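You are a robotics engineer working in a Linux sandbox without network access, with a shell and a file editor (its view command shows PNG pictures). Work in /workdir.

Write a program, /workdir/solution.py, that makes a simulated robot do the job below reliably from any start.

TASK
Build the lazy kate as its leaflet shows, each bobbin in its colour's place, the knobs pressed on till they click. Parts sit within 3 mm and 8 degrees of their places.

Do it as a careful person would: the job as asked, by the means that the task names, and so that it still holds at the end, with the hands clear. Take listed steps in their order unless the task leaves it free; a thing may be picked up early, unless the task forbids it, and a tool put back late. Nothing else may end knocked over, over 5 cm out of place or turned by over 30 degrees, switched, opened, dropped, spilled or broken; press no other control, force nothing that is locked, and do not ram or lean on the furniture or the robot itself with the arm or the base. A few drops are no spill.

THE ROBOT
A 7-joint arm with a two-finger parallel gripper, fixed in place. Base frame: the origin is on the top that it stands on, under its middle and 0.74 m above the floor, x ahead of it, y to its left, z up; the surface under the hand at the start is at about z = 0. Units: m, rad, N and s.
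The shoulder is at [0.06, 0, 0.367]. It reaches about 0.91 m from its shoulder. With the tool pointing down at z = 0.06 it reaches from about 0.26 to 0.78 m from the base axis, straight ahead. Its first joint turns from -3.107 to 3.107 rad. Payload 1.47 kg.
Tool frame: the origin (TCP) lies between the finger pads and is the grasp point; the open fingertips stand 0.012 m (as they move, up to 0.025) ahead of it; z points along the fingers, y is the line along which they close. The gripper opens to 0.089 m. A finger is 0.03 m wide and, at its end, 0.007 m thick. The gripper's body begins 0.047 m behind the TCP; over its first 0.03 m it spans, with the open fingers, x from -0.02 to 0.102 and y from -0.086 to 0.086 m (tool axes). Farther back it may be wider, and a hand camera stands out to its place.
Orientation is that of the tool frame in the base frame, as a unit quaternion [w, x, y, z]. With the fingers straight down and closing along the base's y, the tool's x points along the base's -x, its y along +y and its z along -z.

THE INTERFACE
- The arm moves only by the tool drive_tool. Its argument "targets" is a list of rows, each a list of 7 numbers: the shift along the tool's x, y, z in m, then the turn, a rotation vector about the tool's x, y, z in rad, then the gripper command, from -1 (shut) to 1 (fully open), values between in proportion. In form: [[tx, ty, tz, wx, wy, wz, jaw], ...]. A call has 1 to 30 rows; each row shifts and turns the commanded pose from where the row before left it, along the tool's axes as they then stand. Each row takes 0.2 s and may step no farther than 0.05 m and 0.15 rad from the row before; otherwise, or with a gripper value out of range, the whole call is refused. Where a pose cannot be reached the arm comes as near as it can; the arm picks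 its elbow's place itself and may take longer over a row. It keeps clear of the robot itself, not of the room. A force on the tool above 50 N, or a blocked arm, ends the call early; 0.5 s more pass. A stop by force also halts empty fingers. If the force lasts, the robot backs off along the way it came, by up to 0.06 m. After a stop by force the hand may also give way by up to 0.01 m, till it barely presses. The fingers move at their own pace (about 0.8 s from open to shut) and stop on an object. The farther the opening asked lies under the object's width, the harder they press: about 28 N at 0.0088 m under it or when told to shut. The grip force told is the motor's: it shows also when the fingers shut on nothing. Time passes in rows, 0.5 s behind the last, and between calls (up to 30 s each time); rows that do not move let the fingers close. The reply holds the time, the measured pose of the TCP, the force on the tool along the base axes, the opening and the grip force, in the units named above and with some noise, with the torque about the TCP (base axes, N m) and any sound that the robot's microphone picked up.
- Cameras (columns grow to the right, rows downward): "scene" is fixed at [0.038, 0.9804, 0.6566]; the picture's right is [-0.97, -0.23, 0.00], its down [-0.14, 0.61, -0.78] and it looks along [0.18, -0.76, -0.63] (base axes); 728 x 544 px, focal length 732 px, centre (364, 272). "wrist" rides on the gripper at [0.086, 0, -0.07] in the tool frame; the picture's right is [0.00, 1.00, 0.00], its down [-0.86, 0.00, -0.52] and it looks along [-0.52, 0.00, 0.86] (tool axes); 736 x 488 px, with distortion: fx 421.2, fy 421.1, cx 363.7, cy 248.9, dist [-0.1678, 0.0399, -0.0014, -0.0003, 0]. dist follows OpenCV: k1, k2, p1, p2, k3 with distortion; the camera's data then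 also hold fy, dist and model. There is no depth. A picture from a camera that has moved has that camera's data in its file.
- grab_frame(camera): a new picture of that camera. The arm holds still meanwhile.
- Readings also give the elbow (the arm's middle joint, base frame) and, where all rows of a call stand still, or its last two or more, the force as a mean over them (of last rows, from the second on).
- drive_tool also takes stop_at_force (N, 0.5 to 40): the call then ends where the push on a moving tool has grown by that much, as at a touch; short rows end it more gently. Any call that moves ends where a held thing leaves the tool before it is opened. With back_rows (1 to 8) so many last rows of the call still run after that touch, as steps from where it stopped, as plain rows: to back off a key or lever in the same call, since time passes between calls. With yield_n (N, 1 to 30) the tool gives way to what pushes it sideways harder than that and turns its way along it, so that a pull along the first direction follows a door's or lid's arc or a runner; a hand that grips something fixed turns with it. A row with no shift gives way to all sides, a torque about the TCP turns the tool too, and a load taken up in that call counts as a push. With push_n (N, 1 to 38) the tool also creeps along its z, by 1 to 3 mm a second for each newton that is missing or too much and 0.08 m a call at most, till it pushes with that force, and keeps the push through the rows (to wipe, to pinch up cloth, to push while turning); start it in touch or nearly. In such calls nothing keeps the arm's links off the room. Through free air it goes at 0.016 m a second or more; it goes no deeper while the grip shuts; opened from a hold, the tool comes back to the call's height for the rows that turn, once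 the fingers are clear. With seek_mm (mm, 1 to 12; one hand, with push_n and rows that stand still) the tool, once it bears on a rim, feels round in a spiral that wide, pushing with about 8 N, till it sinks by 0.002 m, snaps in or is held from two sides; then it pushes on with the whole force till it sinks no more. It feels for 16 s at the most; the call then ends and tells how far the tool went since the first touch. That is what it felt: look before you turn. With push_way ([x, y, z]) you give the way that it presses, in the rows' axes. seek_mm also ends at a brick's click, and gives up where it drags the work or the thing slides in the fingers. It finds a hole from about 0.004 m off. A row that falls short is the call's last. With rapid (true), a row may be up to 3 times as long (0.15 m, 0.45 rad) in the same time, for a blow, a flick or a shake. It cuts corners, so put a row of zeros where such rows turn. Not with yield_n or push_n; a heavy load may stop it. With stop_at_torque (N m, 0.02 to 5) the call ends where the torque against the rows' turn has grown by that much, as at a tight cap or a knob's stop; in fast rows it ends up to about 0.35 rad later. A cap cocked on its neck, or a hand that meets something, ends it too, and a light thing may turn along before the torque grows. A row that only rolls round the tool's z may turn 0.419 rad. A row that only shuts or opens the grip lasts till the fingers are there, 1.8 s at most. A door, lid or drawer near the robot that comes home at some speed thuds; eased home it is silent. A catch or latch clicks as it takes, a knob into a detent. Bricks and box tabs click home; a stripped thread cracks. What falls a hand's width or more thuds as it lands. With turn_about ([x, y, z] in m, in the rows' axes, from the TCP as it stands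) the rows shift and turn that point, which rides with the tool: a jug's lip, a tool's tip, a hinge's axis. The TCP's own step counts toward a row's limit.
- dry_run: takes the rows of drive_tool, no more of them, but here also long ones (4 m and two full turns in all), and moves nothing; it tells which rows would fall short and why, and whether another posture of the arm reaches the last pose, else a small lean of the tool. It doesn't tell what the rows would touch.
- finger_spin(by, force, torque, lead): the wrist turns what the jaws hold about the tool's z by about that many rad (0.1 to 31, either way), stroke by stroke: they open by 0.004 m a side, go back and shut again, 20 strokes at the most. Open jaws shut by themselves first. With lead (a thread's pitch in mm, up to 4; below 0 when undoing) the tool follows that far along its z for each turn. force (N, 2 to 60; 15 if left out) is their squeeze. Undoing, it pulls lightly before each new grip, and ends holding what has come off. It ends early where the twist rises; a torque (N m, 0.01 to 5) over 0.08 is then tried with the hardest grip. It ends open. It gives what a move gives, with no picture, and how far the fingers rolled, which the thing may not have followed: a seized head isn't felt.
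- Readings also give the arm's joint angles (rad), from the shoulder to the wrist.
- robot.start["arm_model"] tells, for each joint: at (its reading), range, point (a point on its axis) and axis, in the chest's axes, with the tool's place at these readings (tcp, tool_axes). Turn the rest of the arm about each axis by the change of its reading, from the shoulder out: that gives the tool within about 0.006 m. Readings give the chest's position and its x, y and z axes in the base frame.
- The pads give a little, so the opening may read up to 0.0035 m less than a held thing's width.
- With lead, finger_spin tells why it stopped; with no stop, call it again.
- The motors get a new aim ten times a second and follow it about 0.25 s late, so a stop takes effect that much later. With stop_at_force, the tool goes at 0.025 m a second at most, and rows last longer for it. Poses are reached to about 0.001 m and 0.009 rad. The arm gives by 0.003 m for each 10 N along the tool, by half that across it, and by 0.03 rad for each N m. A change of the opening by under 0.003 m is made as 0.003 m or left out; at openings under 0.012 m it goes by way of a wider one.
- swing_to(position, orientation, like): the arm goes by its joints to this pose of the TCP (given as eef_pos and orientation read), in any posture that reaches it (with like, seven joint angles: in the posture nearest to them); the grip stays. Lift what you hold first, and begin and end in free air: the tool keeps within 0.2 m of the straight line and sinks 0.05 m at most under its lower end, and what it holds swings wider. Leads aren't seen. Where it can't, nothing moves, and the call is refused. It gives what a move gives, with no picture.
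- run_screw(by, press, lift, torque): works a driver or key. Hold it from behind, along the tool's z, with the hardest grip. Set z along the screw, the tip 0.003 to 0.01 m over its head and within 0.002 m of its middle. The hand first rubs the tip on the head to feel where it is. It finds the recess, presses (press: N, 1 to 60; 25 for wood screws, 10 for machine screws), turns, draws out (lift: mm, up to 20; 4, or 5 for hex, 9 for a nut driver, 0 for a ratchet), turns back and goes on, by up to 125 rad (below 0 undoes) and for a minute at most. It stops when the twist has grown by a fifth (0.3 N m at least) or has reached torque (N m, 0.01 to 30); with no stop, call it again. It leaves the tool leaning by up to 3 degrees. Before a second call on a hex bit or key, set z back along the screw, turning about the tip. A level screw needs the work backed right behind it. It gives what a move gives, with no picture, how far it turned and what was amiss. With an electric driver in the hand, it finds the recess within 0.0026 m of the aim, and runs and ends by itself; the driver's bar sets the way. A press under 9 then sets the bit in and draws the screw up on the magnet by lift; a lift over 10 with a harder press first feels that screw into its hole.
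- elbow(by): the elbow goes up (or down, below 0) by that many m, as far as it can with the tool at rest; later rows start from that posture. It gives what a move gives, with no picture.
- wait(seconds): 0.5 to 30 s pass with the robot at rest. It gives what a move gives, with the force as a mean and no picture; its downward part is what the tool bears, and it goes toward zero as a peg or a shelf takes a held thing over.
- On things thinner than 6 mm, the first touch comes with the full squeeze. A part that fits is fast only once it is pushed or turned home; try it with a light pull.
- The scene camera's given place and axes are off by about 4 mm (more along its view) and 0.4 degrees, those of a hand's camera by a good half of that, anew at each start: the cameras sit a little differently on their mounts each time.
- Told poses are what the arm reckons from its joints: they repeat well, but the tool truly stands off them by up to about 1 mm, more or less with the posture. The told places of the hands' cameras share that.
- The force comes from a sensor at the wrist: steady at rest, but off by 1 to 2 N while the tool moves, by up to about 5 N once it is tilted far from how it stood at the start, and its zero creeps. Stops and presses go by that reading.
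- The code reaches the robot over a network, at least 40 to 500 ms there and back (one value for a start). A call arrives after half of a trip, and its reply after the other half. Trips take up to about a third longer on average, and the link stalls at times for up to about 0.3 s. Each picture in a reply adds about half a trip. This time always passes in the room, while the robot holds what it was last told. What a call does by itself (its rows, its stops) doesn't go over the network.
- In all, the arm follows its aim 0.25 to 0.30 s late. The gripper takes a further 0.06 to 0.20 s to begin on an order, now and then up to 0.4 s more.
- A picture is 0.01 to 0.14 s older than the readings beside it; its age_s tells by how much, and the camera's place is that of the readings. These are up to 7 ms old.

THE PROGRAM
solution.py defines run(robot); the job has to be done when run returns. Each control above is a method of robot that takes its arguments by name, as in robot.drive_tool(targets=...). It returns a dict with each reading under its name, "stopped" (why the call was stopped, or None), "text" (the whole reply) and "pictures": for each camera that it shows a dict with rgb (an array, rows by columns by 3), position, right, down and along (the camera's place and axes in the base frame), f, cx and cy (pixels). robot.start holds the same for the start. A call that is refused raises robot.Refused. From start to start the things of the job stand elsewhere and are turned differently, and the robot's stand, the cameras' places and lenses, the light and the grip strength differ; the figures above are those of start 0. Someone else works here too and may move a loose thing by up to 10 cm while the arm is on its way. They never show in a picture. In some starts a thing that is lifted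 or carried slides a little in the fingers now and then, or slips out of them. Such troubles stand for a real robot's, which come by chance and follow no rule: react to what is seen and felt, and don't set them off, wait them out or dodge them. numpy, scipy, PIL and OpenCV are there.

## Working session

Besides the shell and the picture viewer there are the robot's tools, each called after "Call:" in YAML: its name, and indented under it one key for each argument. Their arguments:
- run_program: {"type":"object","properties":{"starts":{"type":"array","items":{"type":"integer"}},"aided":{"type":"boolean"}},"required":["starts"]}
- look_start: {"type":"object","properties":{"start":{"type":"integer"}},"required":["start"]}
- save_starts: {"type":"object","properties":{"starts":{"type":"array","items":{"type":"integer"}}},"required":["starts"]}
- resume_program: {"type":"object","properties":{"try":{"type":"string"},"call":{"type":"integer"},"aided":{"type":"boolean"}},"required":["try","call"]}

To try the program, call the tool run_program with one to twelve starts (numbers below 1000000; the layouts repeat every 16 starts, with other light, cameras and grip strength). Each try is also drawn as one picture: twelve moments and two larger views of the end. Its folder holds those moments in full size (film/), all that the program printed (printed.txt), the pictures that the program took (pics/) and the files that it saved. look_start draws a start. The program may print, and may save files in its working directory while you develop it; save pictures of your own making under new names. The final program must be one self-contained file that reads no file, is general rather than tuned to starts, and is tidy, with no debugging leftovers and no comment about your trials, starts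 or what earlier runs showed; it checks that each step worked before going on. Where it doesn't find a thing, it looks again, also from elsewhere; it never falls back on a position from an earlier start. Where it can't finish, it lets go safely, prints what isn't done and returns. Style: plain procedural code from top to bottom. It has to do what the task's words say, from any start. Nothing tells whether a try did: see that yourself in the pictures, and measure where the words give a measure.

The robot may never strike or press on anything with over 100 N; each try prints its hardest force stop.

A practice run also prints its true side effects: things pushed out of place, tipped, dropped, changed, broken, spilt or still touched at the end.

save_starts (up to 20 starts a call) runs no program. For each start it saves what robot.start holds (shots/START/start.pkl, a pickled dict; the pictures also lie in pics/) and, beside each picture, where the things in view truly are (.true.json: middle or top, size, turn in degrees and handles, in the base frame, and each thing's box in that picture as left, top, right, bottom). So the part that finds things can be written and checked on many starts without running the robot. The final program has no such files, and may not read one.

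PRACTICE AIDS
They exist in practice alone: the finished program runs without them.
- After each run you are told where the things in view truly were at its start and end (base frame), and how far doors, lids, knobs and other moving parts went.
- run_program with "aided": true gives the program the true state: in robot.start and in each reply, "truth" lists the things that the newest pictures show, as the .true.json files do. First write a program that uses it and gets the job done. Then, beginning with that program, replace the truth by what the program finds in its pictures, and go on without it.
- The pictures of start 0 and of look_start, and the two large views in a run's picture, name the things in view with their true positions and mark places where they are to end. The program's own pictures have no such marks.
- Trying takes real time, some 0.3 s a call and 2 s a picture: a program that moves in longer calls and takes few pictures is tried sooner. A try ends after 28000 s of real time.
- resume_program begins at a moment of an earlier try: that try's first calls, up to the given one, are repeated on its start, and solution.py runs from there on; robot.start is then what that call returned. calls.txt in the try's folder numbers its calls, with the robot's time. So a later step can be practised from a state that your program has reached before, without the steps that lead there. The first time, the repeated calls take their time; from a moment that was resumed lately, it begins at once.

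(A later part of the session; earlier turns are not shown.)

View /workdir/runs/002_start1/pics/000_scene.png

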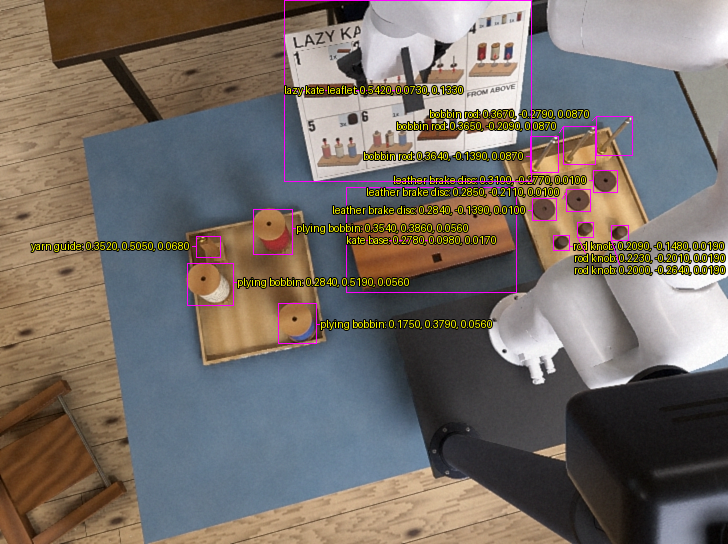

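View /workdir/runs/002_start1/pics/000_wrist.png

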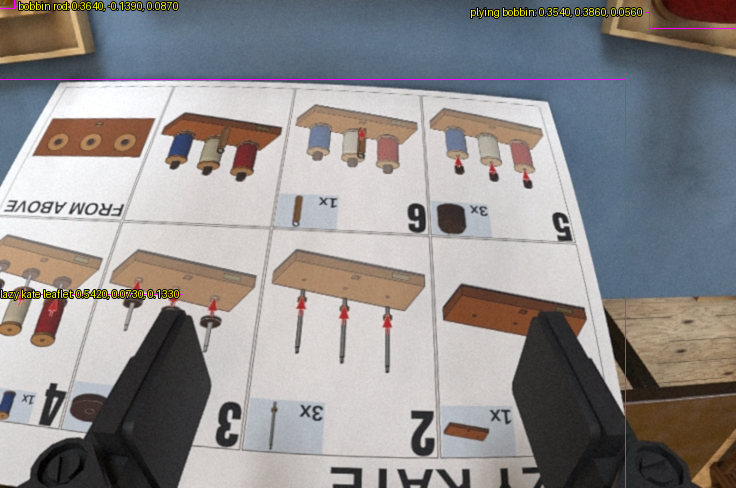

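```bash
cd /workdir && mkdir -p dev && cat > dev/mont.py <<'E'
import pickle,cv2,numpy as np,json
for cam in ['scene','wrist']:
  for g in range(4):
    ims=[]
    for s in range(4*g,4*g+4):
        d=pickle.load(open(f'shots/{s}/start.pkl','rb'))
        im=d['pictures'][cam]['rgb'][:,:,::-1].copy()
        cv2.putText(im,str(s),(10,30),0,1,(0,255,255),2)
        ims.append(im)
    cv2.imwrite(f'dev/m_{cam}{g}.png',np.vstack([np.hstack(ims[:2]),np.hstack(ims[2:])]))
for s in range(16):
    d=pickle.load(open(f'shots/{s}/start.pkl','rb'))
    print(s,d['eef_pos'],d['orientation'],d['joint angles'],d['pictures']['scene']['position'],d['pictures']['scene']['f'],d['pictures']['wrist']['f'],d['pictures']['wrist']['dist'], d['chest position'])
    t={}
    for cam in ['scene','wrist']:
        for th in json.load(open(f'shots/{s}/pics/000_{cam}.true.json'))['things']:
            t[(th['name'],tuple(th['centre']))]=th
    for k in sorted(t):
        th=t[k];print('    ',th['name'],th['centre'],th['size'],th['yaw'],th['tilt'],th['foot_top_z'],{a:b for a,b in th.items() if a not in('name','centre','size','yaw','tilt','foot_top_z','box')})
E
python3 dev/mont.py
```

```text
0 [0.269, 0.3569, 0.3104] [0.0, 0.0, 1.0, 0.0] [0.93, -0.168, 0.105, 2.271, 0.021, 1.038, -2.117] [0.038  0.9804 0.6566] 732.0 421.2 [-0.1678  0.0399 -0.0014 -0.0003  0.    ] [0.0, -0.0002, 0.3671]
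     bobbin rod [0.383, -0.164, 0.087] [0.018, 0.018, 0.154] -90.0 0 [0.01, 0.164] {}
     bobbin rod [0.383, -0.094, 0.087] [0.018, 0.018, 0.154] -90.0 0 [0.01, 0.164] {}
     bobbin rod [0.383, -0.024, 0.087] [0.018, 0.018, 0.154] -90.0 0 [0.01, 0.164] {}
     kate base [0.273, 0.214, 0.017] [0.3, 0.13, 0.034] -99.0 0 [0.0, 0.034] {}
     lazy kate leaflet [0.554, 0.222, 0.133] [0.42, 0.193, 0.265] -91.0 0 [0.0, 0.265] {}
     lazy kate tray [0.276, 0.533, 0.015] [0.23, 0.26, 0.03] -78.0 0 [0.0, 0.03] {}
     leather brake disc [0.223, -0.093, 0.01] [0.044, 0.044, 0.008] -88.0 0 [0.006, 0.014] {}
     leather brake disc [0.286, -0.032, 0.01] [0.044, 0.044, 0.008] 82.0 0 [0.006, 0.014] {}
     leather brake disc [0.303, -0.166, 0.01] [0.044, 0.044, 0.008] -90.0 0 [0.006, 0.014] {}
     plying bobbin [0.188, 0.484, 0.056] [0.058, 0.058, 0.1] -68.0 0 [0.006, 0.106] {}
     plying bobbin [0.192, 0.581, 0.056] [0.058, 0.058, 0.1] -93.0 0 [0.006, 0.106] {}
     plying bobbin [0.374, 0.497, 0.056] [0.058, 0.058, 0.1] 43.0 0 [0.006, 0.106] {}
     rod knob [0.16, -0.213, 0.013] [0.024, 0.024, 0.025] -91.0 0 [0.0, 0.025] {}
     rod knob [0.224, -0.155, 0.019] [0.024, 0.024, 0.025] 70.0 0 [0.006, 0.031] {}
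     rod knob [0.228, -0.029, 0.019] [0.024, 0.024, 0.025] -90.0 0 [0.006, 0.031] {}
     yarn guide [0.337, 0.609, 0.068] [0.018, 0.016, 0.116] -78.0 0 [0.01, 0.126] {}
1 [0.4724, 0.1321, 0.2869] [0.0, 0.0, 1.0, -0.001] [1.763, -0.412, -1.349, 2.224, -0.464, 1.063, -2.47] [0.0015 0.2954 1.073 ] 568.9 421.2 [-0.1678  0.0399 -0.0014 -0.0003  0.    ] [0.0001, 0.0001, 0.3668]
     bobbin rod [0.364, -0.139, 0.087] [0.018, 0.018, 0.154] -89.0 0 [0.01, 0.164] {}
     bobbin rod [0.365, -0.209, 0.087] [0.018, 0.018, 0.154] -89.0 0 [0.01, 0.164] {}
     bobbin rod [0.367, -0.279, 0.087] [0.018, 0.018, 0.154] -89.0 0 [0.01, 0.164] {}
     kate base [0.278, 0.098, 0.017] [0.3, 0.13, 0.034] -90.0 0 [0.0, 0.034] {}
     lazy kate leaflet [0.542, 0.073, 0.133] [0.42, 0.193, 0.265] -93.0 0 [0.0, 0.265] {}
     leather brake disc [0.284, -0.139, 0.01] [0.044, 0.044, 0.008] -89.0 0 [0.006, 0.014] {}
     leather brake disc [0.285, -0.211, 0.01] [0.044, 0.044, 0.008] -89.0 0 [0.006, 0.014] {}
     leather brake disc [0.31, -0.277, 0.01] [0.044, 0.044, 0.008] 63.0 0 [0.006, 0.014] {}
     plying bobbin [0.175, 0.379, 0.056] [0.058, 0.058, 0.1] 93.0 0 [0.006, 0.106] {}
     plying bobbin [0.284, 0.519, 0.056] [0.058, 0.058, 0.1] 165.0 0 [0.006, 0.106] {}
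     plying bobbin [0.354, 0.386, 0.056] [0.058, 0.058, 0.1] -112.0 0 [0.006, 0.106] {}
     rod knob [0.2, -0.264, 0.019] [0.024, 0.024, 0.025] -165.0 0 [0.006, 0.031] {}
     rod knob [0.209, -0.148, 0.019] [0.024, 0.024, 0.025] -89.0 0 [0.006, 0.031] {}
     rod knob [0.223, -0.201, 0.019] [0.024, 0.024, 0.025] -14.0 0 [0.006, 0.031] {}
     yarn guide [0.352, 0.505, 0.068] [0.018, 0.016, 0.116] -93.0 0 [0.01, 0.126] {}
2 [0.4739, -0.2176, 0.2761] [0.0, -0.001, 1.0, 0.0] [-0.541, 0.051, 0.058, 2.136, -0.003, 0.956, 2.66] [0.593  0.5688 0.7498] 683.7 421.2 [-0.1678  0.0399 -0.0014 -0.0003  0.    ] [-0.0001, -0.0, 0.367]
     bobbin rod [0.095, -0.438, 0.087] [0.018, 0.018, 0.154] -134.0 0 [0.01, 0.164] {}
     bobbin rod [0.144, -0.387, 0.087] [0.018, 0.018, 0.154] -134.0 0 [0.01, 0.164] {}
     bobbin rod [0.193, -0.337, 0.087] [0.018, 0.018, 0.154] -134.0 0 [0.01, 0.164] {}
     kate base [0.291, -0.076, 0.017] [0.3, 0.13, 0.034] -131.0 0 [0.0, 0.034] {}
     lazy kate leaflet [0.509, -0.271, 0.133] [0.42, 0.193, 0.265] -137.0 0 [0.0, 0.265] {}
     lazy kate tray [0.539, 0.112, 0.015] [0.23, 0.26, 0.03] -135.0 0 [0.0, 0.03] {}
     leather brake disc [0.036, -0.383, 0.01] [0.044, 0.044, 0.008] -134.0 0 [0.006, 0.014] {}
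     leather brake disc [0.087, -0.332, 0.01] [0.044, 0.044, 0.008] -134.0 0 [0.006, 0.014] {}
     leather brake disc [0.137, -0.28, 0.01] [0.044, 0.044, 0.008] -134.0 0 [0.006, 0.014] {}
     plying bobbin [0.501, 0.125, 0.056] [0.058, 0.058, 0.1] -135.0 0 [0.006, 0.106] {}
     plying bobbin [0.546, 0.183, 0.056] [0.058, 0.058, 0.1] -135.0 0 [0.006, 0.106] {}
     plying bobbin [0.557, 0.033, 0.056] [0.058, 0.058, 0.1] 168.0 0 [0.006, 0.106] {}
     rod knob [0.019, -0.323, 0.019] [0.024, 0.024, 0.025] -42.0 0 [0.006, 0.031] {}
     rod knob [0.033, -0.28, 0.019] [0.024, 0.024, 0.025] -134.0 0 [0.006, 0.031] {}
     rod knob [0.078, -0.233, 0.019] [0.024, 0.024, 0.025] -134.0 0 [0.006, 0.031] {}
     yarn guide [0.636, 0.103, 0.068] [0.018, 0.016, 0.116] -135.0 0 [0.01, 0.126] {}
3 [0.2421, 0.3894, 0.3531] [0.0, 0.0, 1.0, -0.001] [1.021, -0.147, 0.106, 2.124, 0.017, 1.166, -2.023] [0.0292 0.9691 0.662 ] 712.7 421.2 [-0.1678  0.0399 -0.0014 -0.0003  0.    ] [-0.0001, -0.0, 0.3669]
     bobbin rod [0.343, -0.196, 0.087] [0.018, 0.018, 0.154] -103.0 0 [0.01, 0.164] {}
     bobbin rod [0.36, -0.128, 0.087] [0.018, 0.018, 0.154] -103.0 0 [0.01, 0.164] {}
     bobbin rod [0.376, -0.06, 0.087] [0.018, 0.018, 0.154] -103.0 0 [0.01, 0.164] {}
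     kate base [0.277, 0.2, 0.017] [0.3, 0.13, 0.034] -91.0 0 [0.0, 0.034] {}
     lazy kate leaflet [0.547, 0.21, 0.133] [0.42, 0.193, 0.265] -90.0 0 [0.0, 0.265] {}
     lazy kate tray [0.292, 0.522, 0.015] [0.23, 0.26, 0.03] -88.0 0 [0.0, 0.03] {}
     leather brake disc [0.181, -0.145, 0.01] [0.044, 0.044, 0.008] -180.0 0 [0.006, 0.014] {}
     leather brake disc [0.258, -0.157, 0.01] [0.044, 0.044, 0.008] -134.0 0 [0.006, 0.014] {}
     leather brake disc [0.299, -0.04, 0.01] [0.044, 0.044, 0.008] -103.0 0 [0.006, 0.014] {}
     plying bobbin [0.259, 0.483, 0.056] [0.058, 0.058, 0.1] -31.0 0 [0.006, 0.106] {}
     plying bobbin [0.259, 0.602, 0.056] [0.058, 0.058, 0.1] 49.0 0 [0.006, 0.106] {}
     plying bobbin [0.36, 0.453, 0.056] [0.058, 0.058, 0.1] -75.0 0 [0.006, 0.106] {}
     rod knob [0.182, -0.088, 0.019] [0.024, 0.024, 0.025] 100.0 0 [0.006, 0.031] {}
     rod knob [0.189, -0.221, 0.013] [0.024, 0.024, 0.025] 100.0 0 [0.0, 0.025] {}
     rod knob [0.235, -0.067, 0.019] [0.024, 0.024, 0.025] 103.0 0 [0.006, 0.031] {}
     yarn guide [0.365, 0.586, 0.068] [0.018, 0.016, 0.116] -88.0 0 [0.01, 0.126] {}
4 [0.4574, 0.0698, 0.2766] [0.0, 0.0, 1.0, 0.0] [1.527, -0.546, -1.241, 2.33, -0.59, 1.086, -2.503] [0.4028 0.6865 1.2195] 747.3 421.2 [-0.1678  0.0399 -0.0014 -0.0003  0.    ] [0.0001, -0.0, 0.367]
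     bobbin rod [0.115, -0.416, 0.087] [0.018, 0.018, 0.154] -134.0 0 [0.01, 0.164] {}
     bobbin rod [0.164, -0.366, 0.087] [0.018, 0.018, 0.154] -134.0 0 [0.01, 0.164] {}
     bobbin rod [0.213, -0.316, 0.087] [0.018, 0.018, 0.154] -134.0 0 [0.01, 0.164] {}
     kate base [0.321, -0.075, 0.017] [0.3, 0.13, 0.034] -132.0 0 [0.0, 0.034] {}
     lazy kate leaflet [0.502, -0.277, 0.133] [0.42, 0.193, 0.265] -136.0 0 [0.0, 0.265] {}
     lazy kate tray [0.546, 0.138, 0.015] [0.23, 0.26, 0.03] -140.0 0 [0.0, 0.03] {}
     leather brake disc [0.061, -0.373, 0.01] [0.044, 0.044, 0.008] -68.0 0 [0.006, 0.014] {}
     leather brake disc [0.107, -0.31, 0.01] [0.044, 0.044, 0.008] -134.0 0 [0.006, 0.014] {}
     leather brake disc [0.158, -0.259, 0.01] [0.044, 0.044, 0.008] -134.0 0 [0.006, 0.014] {}
     plying bobbin [0.461, 0.183, 0.056] [0.058, 0.058, 0.1] -54.0 0 [0.006, 0.106] {}
     plying bobbin [0.552, 0.084, 0.056] [0.058, 0.058, 0.1] -23.0 0 [0.006, 0.106] {}
     plying bobbin [0.58, 0.194, 0.056] [0.058, 0.058, 0.1] -69.0 0 [0.006, 0.106] {}
     rod knob [0.021, -0.244, 0.019] [0.024, 0.024, 0.025] 146.0 0 [0.006, 0.031] {}
     rod knob [0.247, -0.371, 0.013] [0.024, 0.024, 0.025] -168.0 0 [0.0, 0.025] {}
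     rod knob [0.292, -0.295, 0.013] [0.024, 0.024, 0.025] 62.0 0 [0.0, 0.025] {}
     yarn guide [0.642, 0.12, 0.068] [0.018, 0.016, 0.116] -140.0 0 [0.01, 0.126] {}
5 [0.3125, 0.2757, 0.2571] [0.001, 0.0, 1.0, 0.0] [0.719, -0.229, 0.11, 2.494, 0.03, 0.873, -2.335] [-0.0662 -0.6853  0.677 ] 580.5 421.2 [-0.1678  0.0399 -0.0014 -0.0003  0.    ] [0.0001, -0.0002, 0.3671]
     bobbin rod [0.382, -0.36, 0.087] [0.018, 0.018, 0.154] -90.0 0 [0.01, 0.164] {}
     bobbin rod [0.382, -0.29, 0.087] [0.018, 0.018, 0.154] -90.0 0 [0.01, 0.164] {}
     bobbin rod [0.382, -0.22, 0.087] [0.018, 0.018, 0.154] -90.0 0 [0.01, 0.164] {}
     kate base [0.289, 0.021, 0.017] [0.3, 0.13, 0.034] -87.0 0 [0.0, 0.034] {}
     lazy kate leaflet [0.553, 0.052, 0.133] [0.42, 0.193, 0.265] -90.0 0 [0.0, 0.265] {}
     lazy kate tray [0.302, 0.31, 0.015] [0.23, 0.26, 0.03] -90.0 0 [0.0, 0.03] {}
     leather brake disc [0.302, -0.362, 0.01] [0.044, 0.044, 0.008] -90.0 0 [0.006, 0.014] {}
     leather brake disc [0.302, -0.29, 0.01] [0.044, 0.044, 0.008] -90.0 0 [0.006, 0.014] {}
     leather brake disc [0.302, -0.218, 0.01] [0.044, 0.044, 0.008] -90.0 0 [0.006, 0.014] {}
     plying bobbin [0.243, 0.229, 0.056] [0.058, 0.058, 0.1] 9.0 0 [0.006, 0.106] {}
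     plying bobbin [0.261, 0.389, 0.056] [0.058, 0.058, 0.1] -177.0 0 [0.006, 0.106] {}
     plying bobbin [0.383, 0.253, 0.056] [0.058, 0.058, 0.1] -86.0 0 [0.006, 0.106] {}
     rod knob [0.209, -0.31, 0.019] [0.024, 0.024, 0.025] -119.0 0 [0.006, 0.031] {}
     rod knob [0.227, -0.225, 0.019] [0.024, 0.024, 0.025] -90.0 0 [0.006, 0.031] {}
     rod knob [0.242, -0.386, 0.019] [0.024, 0.024, 0.025] -113.0 0 [0.006, 0.031] {}
     yarn guide [0.377, 0.372, 0.068] [0.018, 0.016, 0.116] -90.0 0 [0.01, 0.126] {}
6 [0.4566, 0.0793, 0.278] [0.001, 0.0, 1.0, 0.001] [1.545, -0.539, -1.237, 2.328, -0.581, 1.084, -2.485] [-0.0197  0.5993  0.8416] 706.7 421.2 [-0.1678  0.0399 -0.0014 -0.0003  0.    ] [-0.0001, -0.0001, 0.3671]
     bobbin rod [0.344, -0.22, 0.087] [0.018, 0.018, 0.154] -90.0 0 [0.01, 0.164] {}
     bobbin rod [0.345, -0.36, 0.087] [0.018, 0.018, 0.154] -90.0 0 [0.01, 0.164] {}
     bobbin rod [0.345, -0.29, 0.087] [0.018, 0.018, 0.154] -90.0 0 [0.01, 0.164] {}
     kate base [0.282, 0.002, 0.017] [0.3, 0.13, 0.034] -83.0 0 [0.0, 0.034] {}
     lazy kate leaflet [0.547, -0.001, 0.133] [0.42, 0.193, 0.265] -88.0 0 [0.0, 0.265] {}
     lazy kate tray [0.312, 0.364, 0.015] [0.23, 0.26, 0.03] -92.0 0 [0.0, 0.03] {}
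     leather brake disc [0.265, -0.362, 0.01] [0.044, 0.044, 0.008] -90.0 0 [0.006, 0.014] {}
     leather brake disc [0.275, -0.282, 0.01] [0.044, 0.044, 0.008] -169.0 0 [0.006, 0.014] {}
     leather brake disc [0.295, -0.203, 0.01] [0.044, 0.044, 0.008] 14.0 0 [0.006, 0.014] {}
     plying bobbin [0.224, 0.298, 0.056] [0.058, 0.058, 0.1] -151.0 0 [0.006, 0.106] {}
     plying bobbin [0.301, 0.39, 0.056] [0.058, 0.058, 0.1] -104.0 0 [0.006, 0.106] {}
     plying bobbin [0.384, 0.341, 0.056] [0.058, 0.058, 0.1] -174.0 0 [0.006, 0.106] {}
     rod knob [0.186, -0.31, 0.019] [0.024, 0.024, 0.025] 38.0 0 [0.006, 0.031] {}
     rod knob [0.21, -0.239, 0.019] [0.024, 0.024, 0.025] -72.0 0 [0.006, 0.031] {}
     yarn guide [0.389, 0.423, 0.068] [0.018, 0.016, 0.116] -92.0 0 [0.01, 0.126] {}
7 [0.087, 0.3948, 0.2812] [0.0, 0.0, 1.0, 0.0] [1.393, -0.192, 0.106, 2.384, 0.024, 0.948, -1.658] [-0.579  -0.6733  1.4453] 747.3 421.2 [-0.1678  0.0399 -0.0014 -0.0003  0.    ] [0.0001, 0.0001, 0.3669]
     bobbin rod [0.313, -0.294, 0.087] [0.018, 0.018, 0.154] -93.0 0 [0.01, 0.164] {}
     bobbin rod [0.317, -0.224, 0.087] [0.018, 0.018, 0.154] -93.0 0 [0.01, 0.164] {}
     bobbin rod [0.322, -0.155, 0.087] [0.018, 0.018, 0.154] -93.0 0 [0.01, 0.164] {}
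     kate base [0.225, 0.109, 0.017] [0.3, 0.13, 0.034] -94.0 0 [0.0, 0.034] {}
     lazy kate tray [0.25, 0.413, 0.015] [0.23, 0.26, 0.03] -90.0 0 [0.0, 0.03] {}
     leather brake disc [0.233, -0.292, 0.01] [0.044, 0.044, 0.008] -93.0 0 [0.006, 0.014] {}
     leather brake disc [0.238, -0.22, 0.01] [0.044, 0.044, 0.008] -93.0 0 [0.006, 0.014] {}
     leather brake disc [0.242, -0.148, 0.01] [0.044, 0.044, 0.008] -93.0 0 [0.006, 0.014] {}
     plying bobbin [0.18, 0.363, 0.056] [0.058, 0.058, 0.1] -90.0 0 [0.006, 0.106] {}
     plying bobbin [0.265, 0.486, 0.056] [0.058, 0.058, 0.1] -43.0 0 [0.006, 0.106] {}
     plying bobbin [0.285, 0.403, 0.056] [0.058, 0.058, 0.1] 93.0 0 [0.006, 0.106] {}
     rod knob [0.145, -0.263, 0.019] [0.024, 0.024, 0.025] -130.0 0 [0.006, 0.031] {}
     rod knob [0.167, -0.218, 0.019] [0.024, 0.024, 0.025] -75.0 0 [0.006, 0.031] {}
     rod knob [0.394, -0.236, 0.013] [0.024, 0.024, 0.025] 112.0 0 [0.0, 0.025] {}
     yarn guide [0.326, 0.475, 0.068] [0.018, 0.016, 0.116] -90.0 0 [0.01, 0.126] {}
8 [0.1431, 0.4188, 0.3115] [0.0, 0.0, 1.0, 0.0] [1.258, -0.124, 0.113, 2.222, 0.016, 1.042, -1.78] [-0.092   0.9532  0.3514] 747.3 421.2 [-0.1678  0.0399 -0.0014 -0.0003  0.    ] [-0.0002, 0.0, 0.3671]
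     bobbin rod [0.382, -0.26, 0.087] [0.018, 0.018, 0.154] -90.0 0 [0.01, 0.164] {}
     bobbin rod [0.382, -0.19, 0.087] [0.018, 0.018, 0.154] -90.0 0 [0.01, 0.164] {}
     bobbin rod [0.382, -0.12, 0.087] [0.018, 0.018, 0.154] -90.0 0 [0.01, 0.164] {}
     kate base [0.282, 0.112, 0.017] [0.3, 0.13, 0.034] -88.0 0 [0.0, 0.034] {}
     lazy kate tray [0.276, 0.446, 0.015] [0.23, 0.26, 0.03] -89.0 0 [0.0, 0.03] {}
     leather brake disc [0.302, -0.262, 0.01] [0.044, 0.044, 0.008] -90.0 0 [0.006, 0.014] {}
     leather brake disc [0.302, -0.19, 0.01] [0.044, 0.044, 0.008] -90.0 0 [0.006, 0.014] {}
     leather brake disc [0.302, -0.118, 0.01] [0.044, 0.044, 0.008] -90.0 0 [0.006, 0.014] {}
     plying bobbin [0.207, 0.394, 0.056] [0.058, 0.058, 0.1] -89.0 0 [0.006, 0.106] {}
     plying bobbin [0.223, 0.484, 0.056] [0.058, 0.058, 0.1] -156.0 0 [0.006, 0.106] {}
     plying bobbin [0.319, 0.424, 0.056] [0.058, 0.058, 0.1] -168.0 0 [0.006, 0.106] {}
     rod knob [0.227, -0.125, 0.019] [0.024, 0.024, 0.025] -90.0 0 [0.006, 0.031] {}
     rod knob [0.25, -0.259, 0.019] [0.024, 0.024, 0.025] 82.0 0 [0.006, 0.031] {}
     yarn guide [0.35, 0.509, 0.068] [0.018, 0.016, 0.116] -89.0 0 [0.01, 0.126] {}
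9 [0.4066, -0.2203, 0.3439] [-0.001, -0.001, 1.0, 0.0] [-0.752, -0.209, 0.173, 2.211, 0.038, 1.138, 2.541] [0.6671 0.6073 0.8112] 652.8 421.2 [-0.1678  0.0399 -0.0014 -0.0003  0.    ] [-0.0, 0.0001, 0.3672]
     bobbin rod [0.215, -0.31, 0.087] [0.018, 0.018, 0.154] -139.0 0 [0.01, 0.164] {}
     bobbin rod [0.268, -0.264, 0.087] [0.018, 0.018, 0.154] -139.0 0 [0.01, 0.164] {}
     bobbin rod [0.321, -0.218, 0.087] [0.018, 0.018, 0.154] -139.0 0 [0.01, 0.164] {}
     kate base [0.426, 0.027, 0.017] [0.3, 0.13, 0.034] -139.0 0 [0.0, 0.034] {}
     lazy kate leaflet [0.638, -0.114, 0.133] [0.42, 0.193, 0.265] -136.0 0 [0.0, 0.265] {}
     lazy kate tray [0.216, -0.203, 0.016] [0.23, 0.26, 0.032] -139.0 0 [0.0, 0.032] {}
     leather brake disc [0.181, -0.272, 0.01] [0.044, 0.044, 0.008] -116.0 0 [0.006, 0.014] {}
     leather brake disc [0.211, -0.189, 0.01] [0.044, 0.044, 0.008] -18.0 0 [0.006, 0.014] {}
     leather brake disc [0.27, -0.156, 0.01] [0.044, 0.044, 0.008] -139.0 0 [0.006, 0.014] {}
     plying bobbin [0.549, 0.25, 0.056] [0.058, 0.058, 0.1] -136.0 0 [0.006, 0.106] {}
     plying bobbin [0.598, 0.156, 0.056] [0.058, 0.058, 0.1] 55.0 0 [0.006, 0.106] {}
     plying bobbin [0.661, 0.275, 0.056] [0.058, 0.058, 0.1] 139.0 0 [0.006, 0.106] {}
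     rod knob [0.081, -0.244, 0.013] [0.024, 0.024, 0.025] 118.0 0 [0.0, 0.025] {}
     rod knob [0.148, -0.144, 0.019] [0.024, 0.024, 0.025] -175.0 0 [0.006, 0.031] {}
     yarn guide [0.73, 0.224, 0.068] [0.018, 0.016, 0.116] -136.0 0 [0.01, 0.126] {}
10 [0.282, 0.4278, 0.2944] [-0.001, 0.0, 1.0, -0.001] [0.977, 0.075, 0.117, 2.049, -0.009, 1.019, -2.042] [ 0.0477 -0.7387  0.6402] 540.2 421.2 [-0.1678  0.0399 -0.0014 -0.0003  0.    ] [0.0, -0.0002, 0.3671]
     bobbin rod [0.382, -0.36, 0.087] [0.018, 0.018, 0.154] -90.0 0 [0.01, 0.164] {}
     bobbin rod [0.382, -0.29, 0.087] [0.018, 0.018, 0.154] -90.0 0 [0.01, 0.164] {}
     bobbin rod [0.382, -0.22, 0.087] [0.018, 0.018, 0.154] -90.0 0 [0.01, 0.164] {}
     kate base [0.283, 0.014, 0.017] [0.3, 0.13, 0.034] -93.0 0 [0.0, 0.034] {}
     lazy kate tray [0.3, 0.33, 0.015] [0.23, 0.26, 0.03] -93.0 0 [0.0, 0.03] {}
     leather brake disc [0.302, -0.362, 0.01] [0.044, 0.044, 0.008] -90.0 0 [0.006, 0.014] {}
     leather brake disc [0.302, -0.29, 0.01] [0.044, 0.044, 0.008] -90.0 0 [0.006, 0.014] {}
     leather brake disc [0.302, -0.218, 0.01] [0.044, 0.044, 0.008] -90.0 0 [0.006, 0.014] {}
     plying bobbin [0.24, 0.252, 0.056] [0.058, 0.058, 0.1] 112.0 0 [0.006, 0.106] {}
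     plying bobbin [0.306, 0.379, 0.056] [0.058, 0.058, 0.1] 68.0 0 [0.006, 0.106] {}
     plying bobbin [0.36, 0.268, 0.056] [0.058, 0.058, 0.1] 135.0 0 [0.006, 0.106] {}
     rod knob [0.203, -0.388, 0.019] [0.024, 0.024, 0.025] 88.0 0 [0.006, 0.031] {}
     rod knob [0.238, -0.249, 0.019] [0.024, 0.024, 0.025] -90.0 0 [0.006, 0.031] {}
     rod knob [0.255, -0.292, 0.019] [0.024, 0.024, 0.025] -93.0 0 [0.006, 0.031] {}
     yarn guide [0.378, 0.388, 0.068] [0.018, 0.016, 0.116] -93.0 0 [0.01, 0.126] {}
11 [0.3701, 0.3366, 0.3299] [0.0, 0.0, 1.0, 0.0] [0.733, -0.038, 0.091, 2.077, 0.005, 1.105, -2.318] [-0.2121 -0.2679  0.9125] 508.3 421.2 [-0.1678  0.0399 -0.0014 -0.0003  0.    ] [-0.0001, -0.0, 0.3671]
     bobbin rod [0.084, -0.403, 0.087] [0.018, 0.018, 0.154] -133.0 0 [0.01, 0.164] {}
     bobbin rod [0.132, -0.352, 0.087] [0.018, 0.018, 0.154] -133.0 0 [0.01, 0.164] {}
     bobbin rod [0.179, -0.3, 0.087] [0.018, 0.018, 0.154] -133.0 0 [0.01, 0.164] {}
     kate base [0.3, -0.095, 0.017] [0.3, 0.13, 0.034] -133.0 0 [0.0, 0.034] {}
     lazy kate tray [0.539, 0.112, 0.015] [0.23, 0.26, 0.03] -135.0 0 [0.0, 0.03] {}
     leather brake disc [0.024, -0.35, 0.01] [0.044, 0.044, 0.008] -133.0 0 [0.006, 0.014] {}
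     leather brake disc [0.079, -0.319, 0.01] [0.044, 0.044, 0.008] 57.0 0 [0.006, 0.014] {}
     leather brake disc [0.122, -0.244, 0.01] [0.044, 0.044, 0.008] -133.0 0 [0.006, 0.014] {}
     plying bobbin [0.489, 0.125, 0.056] [0.058, 0.058, 0.1] -145.0 0 [0.006, 0.106] {}
     plying bobbin [0.551, 0.193, 0.056] [0.058, 0.058, 0.1] 40.0 0 [0.006, 0.106] {}
     plying bobbin [0.589, 0.043, 0.056] [0.058, 0.058, 0.1] 73.0 0 [0.006, 0.106] {}
     rod knob [-0.025, -0.277, 0.019] [0.024, 0.024, 0.025] -105.0 0 [0.006, 0.031] {}
     rod knob [0.018, -0.246, 0.019] [0.024, 0.024, 0.025] -133.0 0 [0.006, 0.031] {}
     rod knob [0.062, -0.198, 0.019] [0.024, 0.024, 0.025] -133.0 0 [0.006, 0.031] {}
     yarn guide [0.636, 0.103, 0.068] [0.018, 0.016, 0.116] -135.0 0 [0.01, 0.126] {}
12 [0.3835, 0.1603, 0.3464] [0.0, 0.0, 1.0, 0.0] [1.251, -0.504, -0.679, 2.349, -0.33, 1.215, -2.388] [-0.1221  0.6426  1.3392] 742.7 421.2 [-0.1678  0.0399 -0.0014 -0.0003  0.    ] [0.0001, 0.0, 0.3671]
     bobbin rod [0.383, 0.077, 0.087] [0.018, 0.018, 0.154] -89.0 0 [0.01, 0.164] {}
     bobbin rod [0.384, 0.007, 0.087] [0.018, 0.018, 0.154] -89.0 0 [0.01, 0.164] {}
     bobbin rod [0.385, -0.063, 0.087] [0.018, 0.018, 0.154] -89.0 0 [0.01, 0.164] {}
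     kate base [0.292, 0.313, 0.017] [0.3, 0.13, 0.034] -95.0 0 [0.0, 0.034] {}
     lazy kate leaflet [0.547, 0.31, 0.133] [0.42, 0.193, 0.265] -90.0 0 [0.0, 0.265] {}
     lazy kate tray [0.304, 0.006, 0.016] [0.23, 0.26, 0.032] -89.0 0 [0.0, 0.032] {}
     leather brake disc [0.303, 0.078, 0.01] [0.044, 0.044, 0.008] -89.0 0 [0.006, 0.014] {}
     leather brake disc [0.304, 0.006, 0.01] [0.044, 0.044, 0.008] -89.0 0 [0.006, 0.014] {}
     leather brake disc [0.305, -0.066, 0.01] [0.044, 0.044, 0.008] -89.0 0 [0.006, 0.014] {}
     plying bobbin [0.198, 0.655, 0.056] [0.058, 0.058, 0.1] 93.0 0 [0.006, 0.106] {}
     plying bobbin [0.284, 0.664, 0.056] [0.058, 0.058, 0.1] 167.0 0 [0.006, 0.106] {}
     plying bobbin [0.305, 0.554, 0.056] [0.058, 0.058, 0.1] 56.0 0 [0.006, 0.106] {}
     rod knob [0.209, -0.047, 0.019] [0.024, 0.024, 0.025] 27.0 0 [0.006, 0.031] {}
     rod knob [0.24, 0.003, 0.019] [0.024, 0.024, 0.025] 78.0 0 [0.006, 0.031] {}
     rod knob [0.244, 0.044, 0.019] [0.024, 0.024, 0.025] 98.0 0 [0.006, 0.031] {}
     yarn guide [0.367, 0.675, 0.068] [0.018, 0.016, 0.116] -90.0 0 [0.01, 0.126] {}
13 [0.4495, 0.2745, 0.3501] [0.0, 0.0, 1.0, 0.0] [0.504, 0.007, 0.11, 1.965, -0.002, 1.168, -2.527] [0.6615 0.8665 0.6113] 734.2 421.2 [-0.1678  0.0399 -0.0014 -0.0003  0.    ] [0.0001, 0.0001, 0.3671]
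     bobbin rod [0.28, -0.229, 0.087] [0.018, 0.018, 0.154] -136.0 0 [0.01, 0.164] {}
     bobbin rod [0.33, -0.18, 0.087] [0.018, 0.018, 0.154] -136.0 0 [0.01, 0.164] {}
     bobbin rod [0.381, -0.131, 0.087] [0.018, 0.018, 0.154] -136.0 0 [0.01, 0.164] {}
     kate base [0.479, 0.079, 0.017] [0.3, 0.13, 0.034] -138.0 0 [0.0, 0.034] {}
     lazy kate tray [0.716, 0.288, 0.015] [0.23, 0.26, 0.03] -135.0 0 [0.0, 0.03] {}
     leather brake disc [0.223, -0.173, 0.01] [0.044, 0.044, 0.008] -136.0 0 [0.006, 0.014] {}
     leather brake disc [0.287, -0.149, 0.01] [0.044, 0.044, 0.008] 128.0 0 [0.006, 0.014] {}
     leather brake disc [0.353, -0.087, 0.01] [0.044, 0.044, 0.008] -124.0 0 [0.006, 0.014] {}
     plying bobbin [0.66, 0.302, 0.056] [0.058, 0.058, 0.1] -101.0 0 [0.006, 0.106] {}
     plying bobbin [0.698, 0.191, 0.056] [0.058, 0.058, 0.1] -67.0 0 [0.006, 0.106] {}
     plying bobbin [0.723, 0.359, 0.056] [0.058, 0.058, 0.1] -135.0 0 [0.006, 0.106] {}
     rod knob [0.161, -0.138, 0.019] [0.024, 0.024, 0.025] -175.0 0 [0.006, 0.031] {}
     rod knob [0.197, -0.093, 0.019] [0.024, 0.024, 0.025] -166.0 0 [0.006, 0.031] {}
     rod knob [0.236, -0.065, 0.019] [0.024, 0.024, 0.025] 55.0 0 [0.006, 0.031] {}
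     yarn guide [0.812, 0.279, 0.068] [0.018, 0.016, 0.116] -135.0 0 [0.01, 0.126] {}
14 [0.419, 0.331, 0.3564] [0.001, 0.0, 1.0, 0.0] [0.637, 0.044, 0.11, 1.906, -0.005, 1.192, -2.391] [-0.3186 -0.3663  0.7473] 537.9 421.2 [-0.1678  0.0399 -0.0014 -0.0003  0.    ] [-0.0001, -0.0, 0.367]
     bobbin rod [0.147, -0.391, 0.087] [0.018, 0.018, 0.154] -135.0 0 [0.01, 0.164] {}
     bobbin rod [0.196, -0.342, 0.087] [0.018, 0.018, 0.154] -135.0 0 [0.01, 0.164] {}
     bobbin rod [0.245, -0.292, 0.087] [0.018, 0.018, 0.154] -135.0 0 [0.01, 0.164] {}
     kate base [0.337, -0.047, 0.017] [0.3, 0.13, 0.034] -125.0 0 [0.0, 0.034] {}
     lazy kate tray [0.578, 0.174, 0.015] [0.23, 0.26, 0.03] -131.0 0 [0.0, 0.03] {}
     leather brake disc [0.089, -0.336, 0.01] [0.044, 0.044, 0.008] -135.0 0 [0.006, 0.014] {}
     leather brake disc [0.149, -0.295, 0.01] [0.044, 0.044, 0.008] 64.0 0 [0.006, 0.014] {}
     leather brake disc [0.19, -0.234, 0.01] [0.044, 0.044, 0.008] -135.0 0 [0.006, 0.014] {}
     plying bobbin [0.505, 0.199, 0.056] [0.058, 0.058, 0.1] 126.0 0 [0.006, 0.106] {}
     plying bobbin [0.561, 0.283, 0.056] [0.058, 0.058, 0.1] 160.0 0 [0.006, 0.106] {}
     plying bobbin [0.603, 0.142, 0.056] [0.058, 0.058, 0.1] 16.0 0 [0.006, 0.106] {}
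     rod knob [0.003, -0.214, 0.013] [0.024, 0.024, 0.025] -17.0 0 [0.0, 0.025] {}
     rod knob [0.073, -0.268, 0.019] [0.024, 0.024, 0.025] 105.0 0 [0.006, 0.031] {}
     rod knob [0.132, -0.186, 0.019] [0.024, 0.024, 0.025] -135.0 0 [0.006, 0.031] {}
     yarn guide [0.675, 0.171, 0.068] [0.018, 0.016, 0.116] -131.0 0 [0.01, 0.126] {}
15 [0.2971, 0.365, 0.3205] [0.0, -0.001, 1.0, 0.0] [0.885, -0.106, 0.106, 2.176, 0.012, 1.07, -2.159] [-0.2242 -0.6034  1.1718] 747.3 421.2 [-0.1678  0.0399 -0.0014 -0.0003  0.    ] [-0.0, -0.0001, 0.3669]
     bobbin rod [0.353, -0.362, 0.087] [0.018, 0.018, 0.154] -90.0 0 [0.01, 0.164] {}
     bobbin rod [0.353, -0.292, 0.087] [0.018, 0.018, 0.154] -90.0 0 [0.01, 0.164] {}
     bobbin rod [0.354, -0.222, 0.087] [0.018, 0.018, 0.154] -90.0 0 [0.01, 0.164] {}
     kate base [0.267, -0.001, 0.017] [0.3, 0.13, 0.034] -94.0 0 [0.0, 0.034] {}
     lazy kate tray [0.282, 0.328, 0.015] [0.23, 0.26, 0.03] -86.0 0 [0.0, 0.03] {}
     leather brake disc [0.273, -0.364, 0.01] [0.044, 0.044, 0.008] -90.0 0 [0.006, 0.014] {}
     leather brake disc [0.273, -0.292, 0.01] [0.044, 0.044, 0.008] -90.0 0 [0.006, 0.014] {}
     leather brake disc [0.274, -0.22, 0.01] [0.044, 0.044, 0.008] -90.0 0 [0.006, 0.014] {}
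     plying bobbin [0.234, 0.26, 0.056] [0.058, 0.058, 0.1] 100.0 0 [0.006, 0.106] {}
     plying bobbin [0.263, 0.397, 0.056] [0.058, 0.058, 0.1] -161.0 0 [0.006, 0.106] {}
     plying bobbin [0.378, 0.32, 0.056] [0.058, 0.058, 0.1] 80.0 0 [0.006, 0.106] {}
     rod knob [0.189, -0.341, 0.019] [0.024, 0.024, 0.025] 126.0 0 [0.006, 0.031] {}
     rod knob [0.199, -0.226, 0.019] [0.024, 0.024, 0.025] -90.0 0 [0.006, 0.031] {}
     rod knob [0.214, -0.378, 0.019] [0.024, 0.024, 0.025] 110.0 0 [0.006, 0.031] {}
     yarn guide [0.352, 0.396, 0.068] [0.018, 0.016, 0.116] -86.0 0 [0.01, 0.126] {}
```

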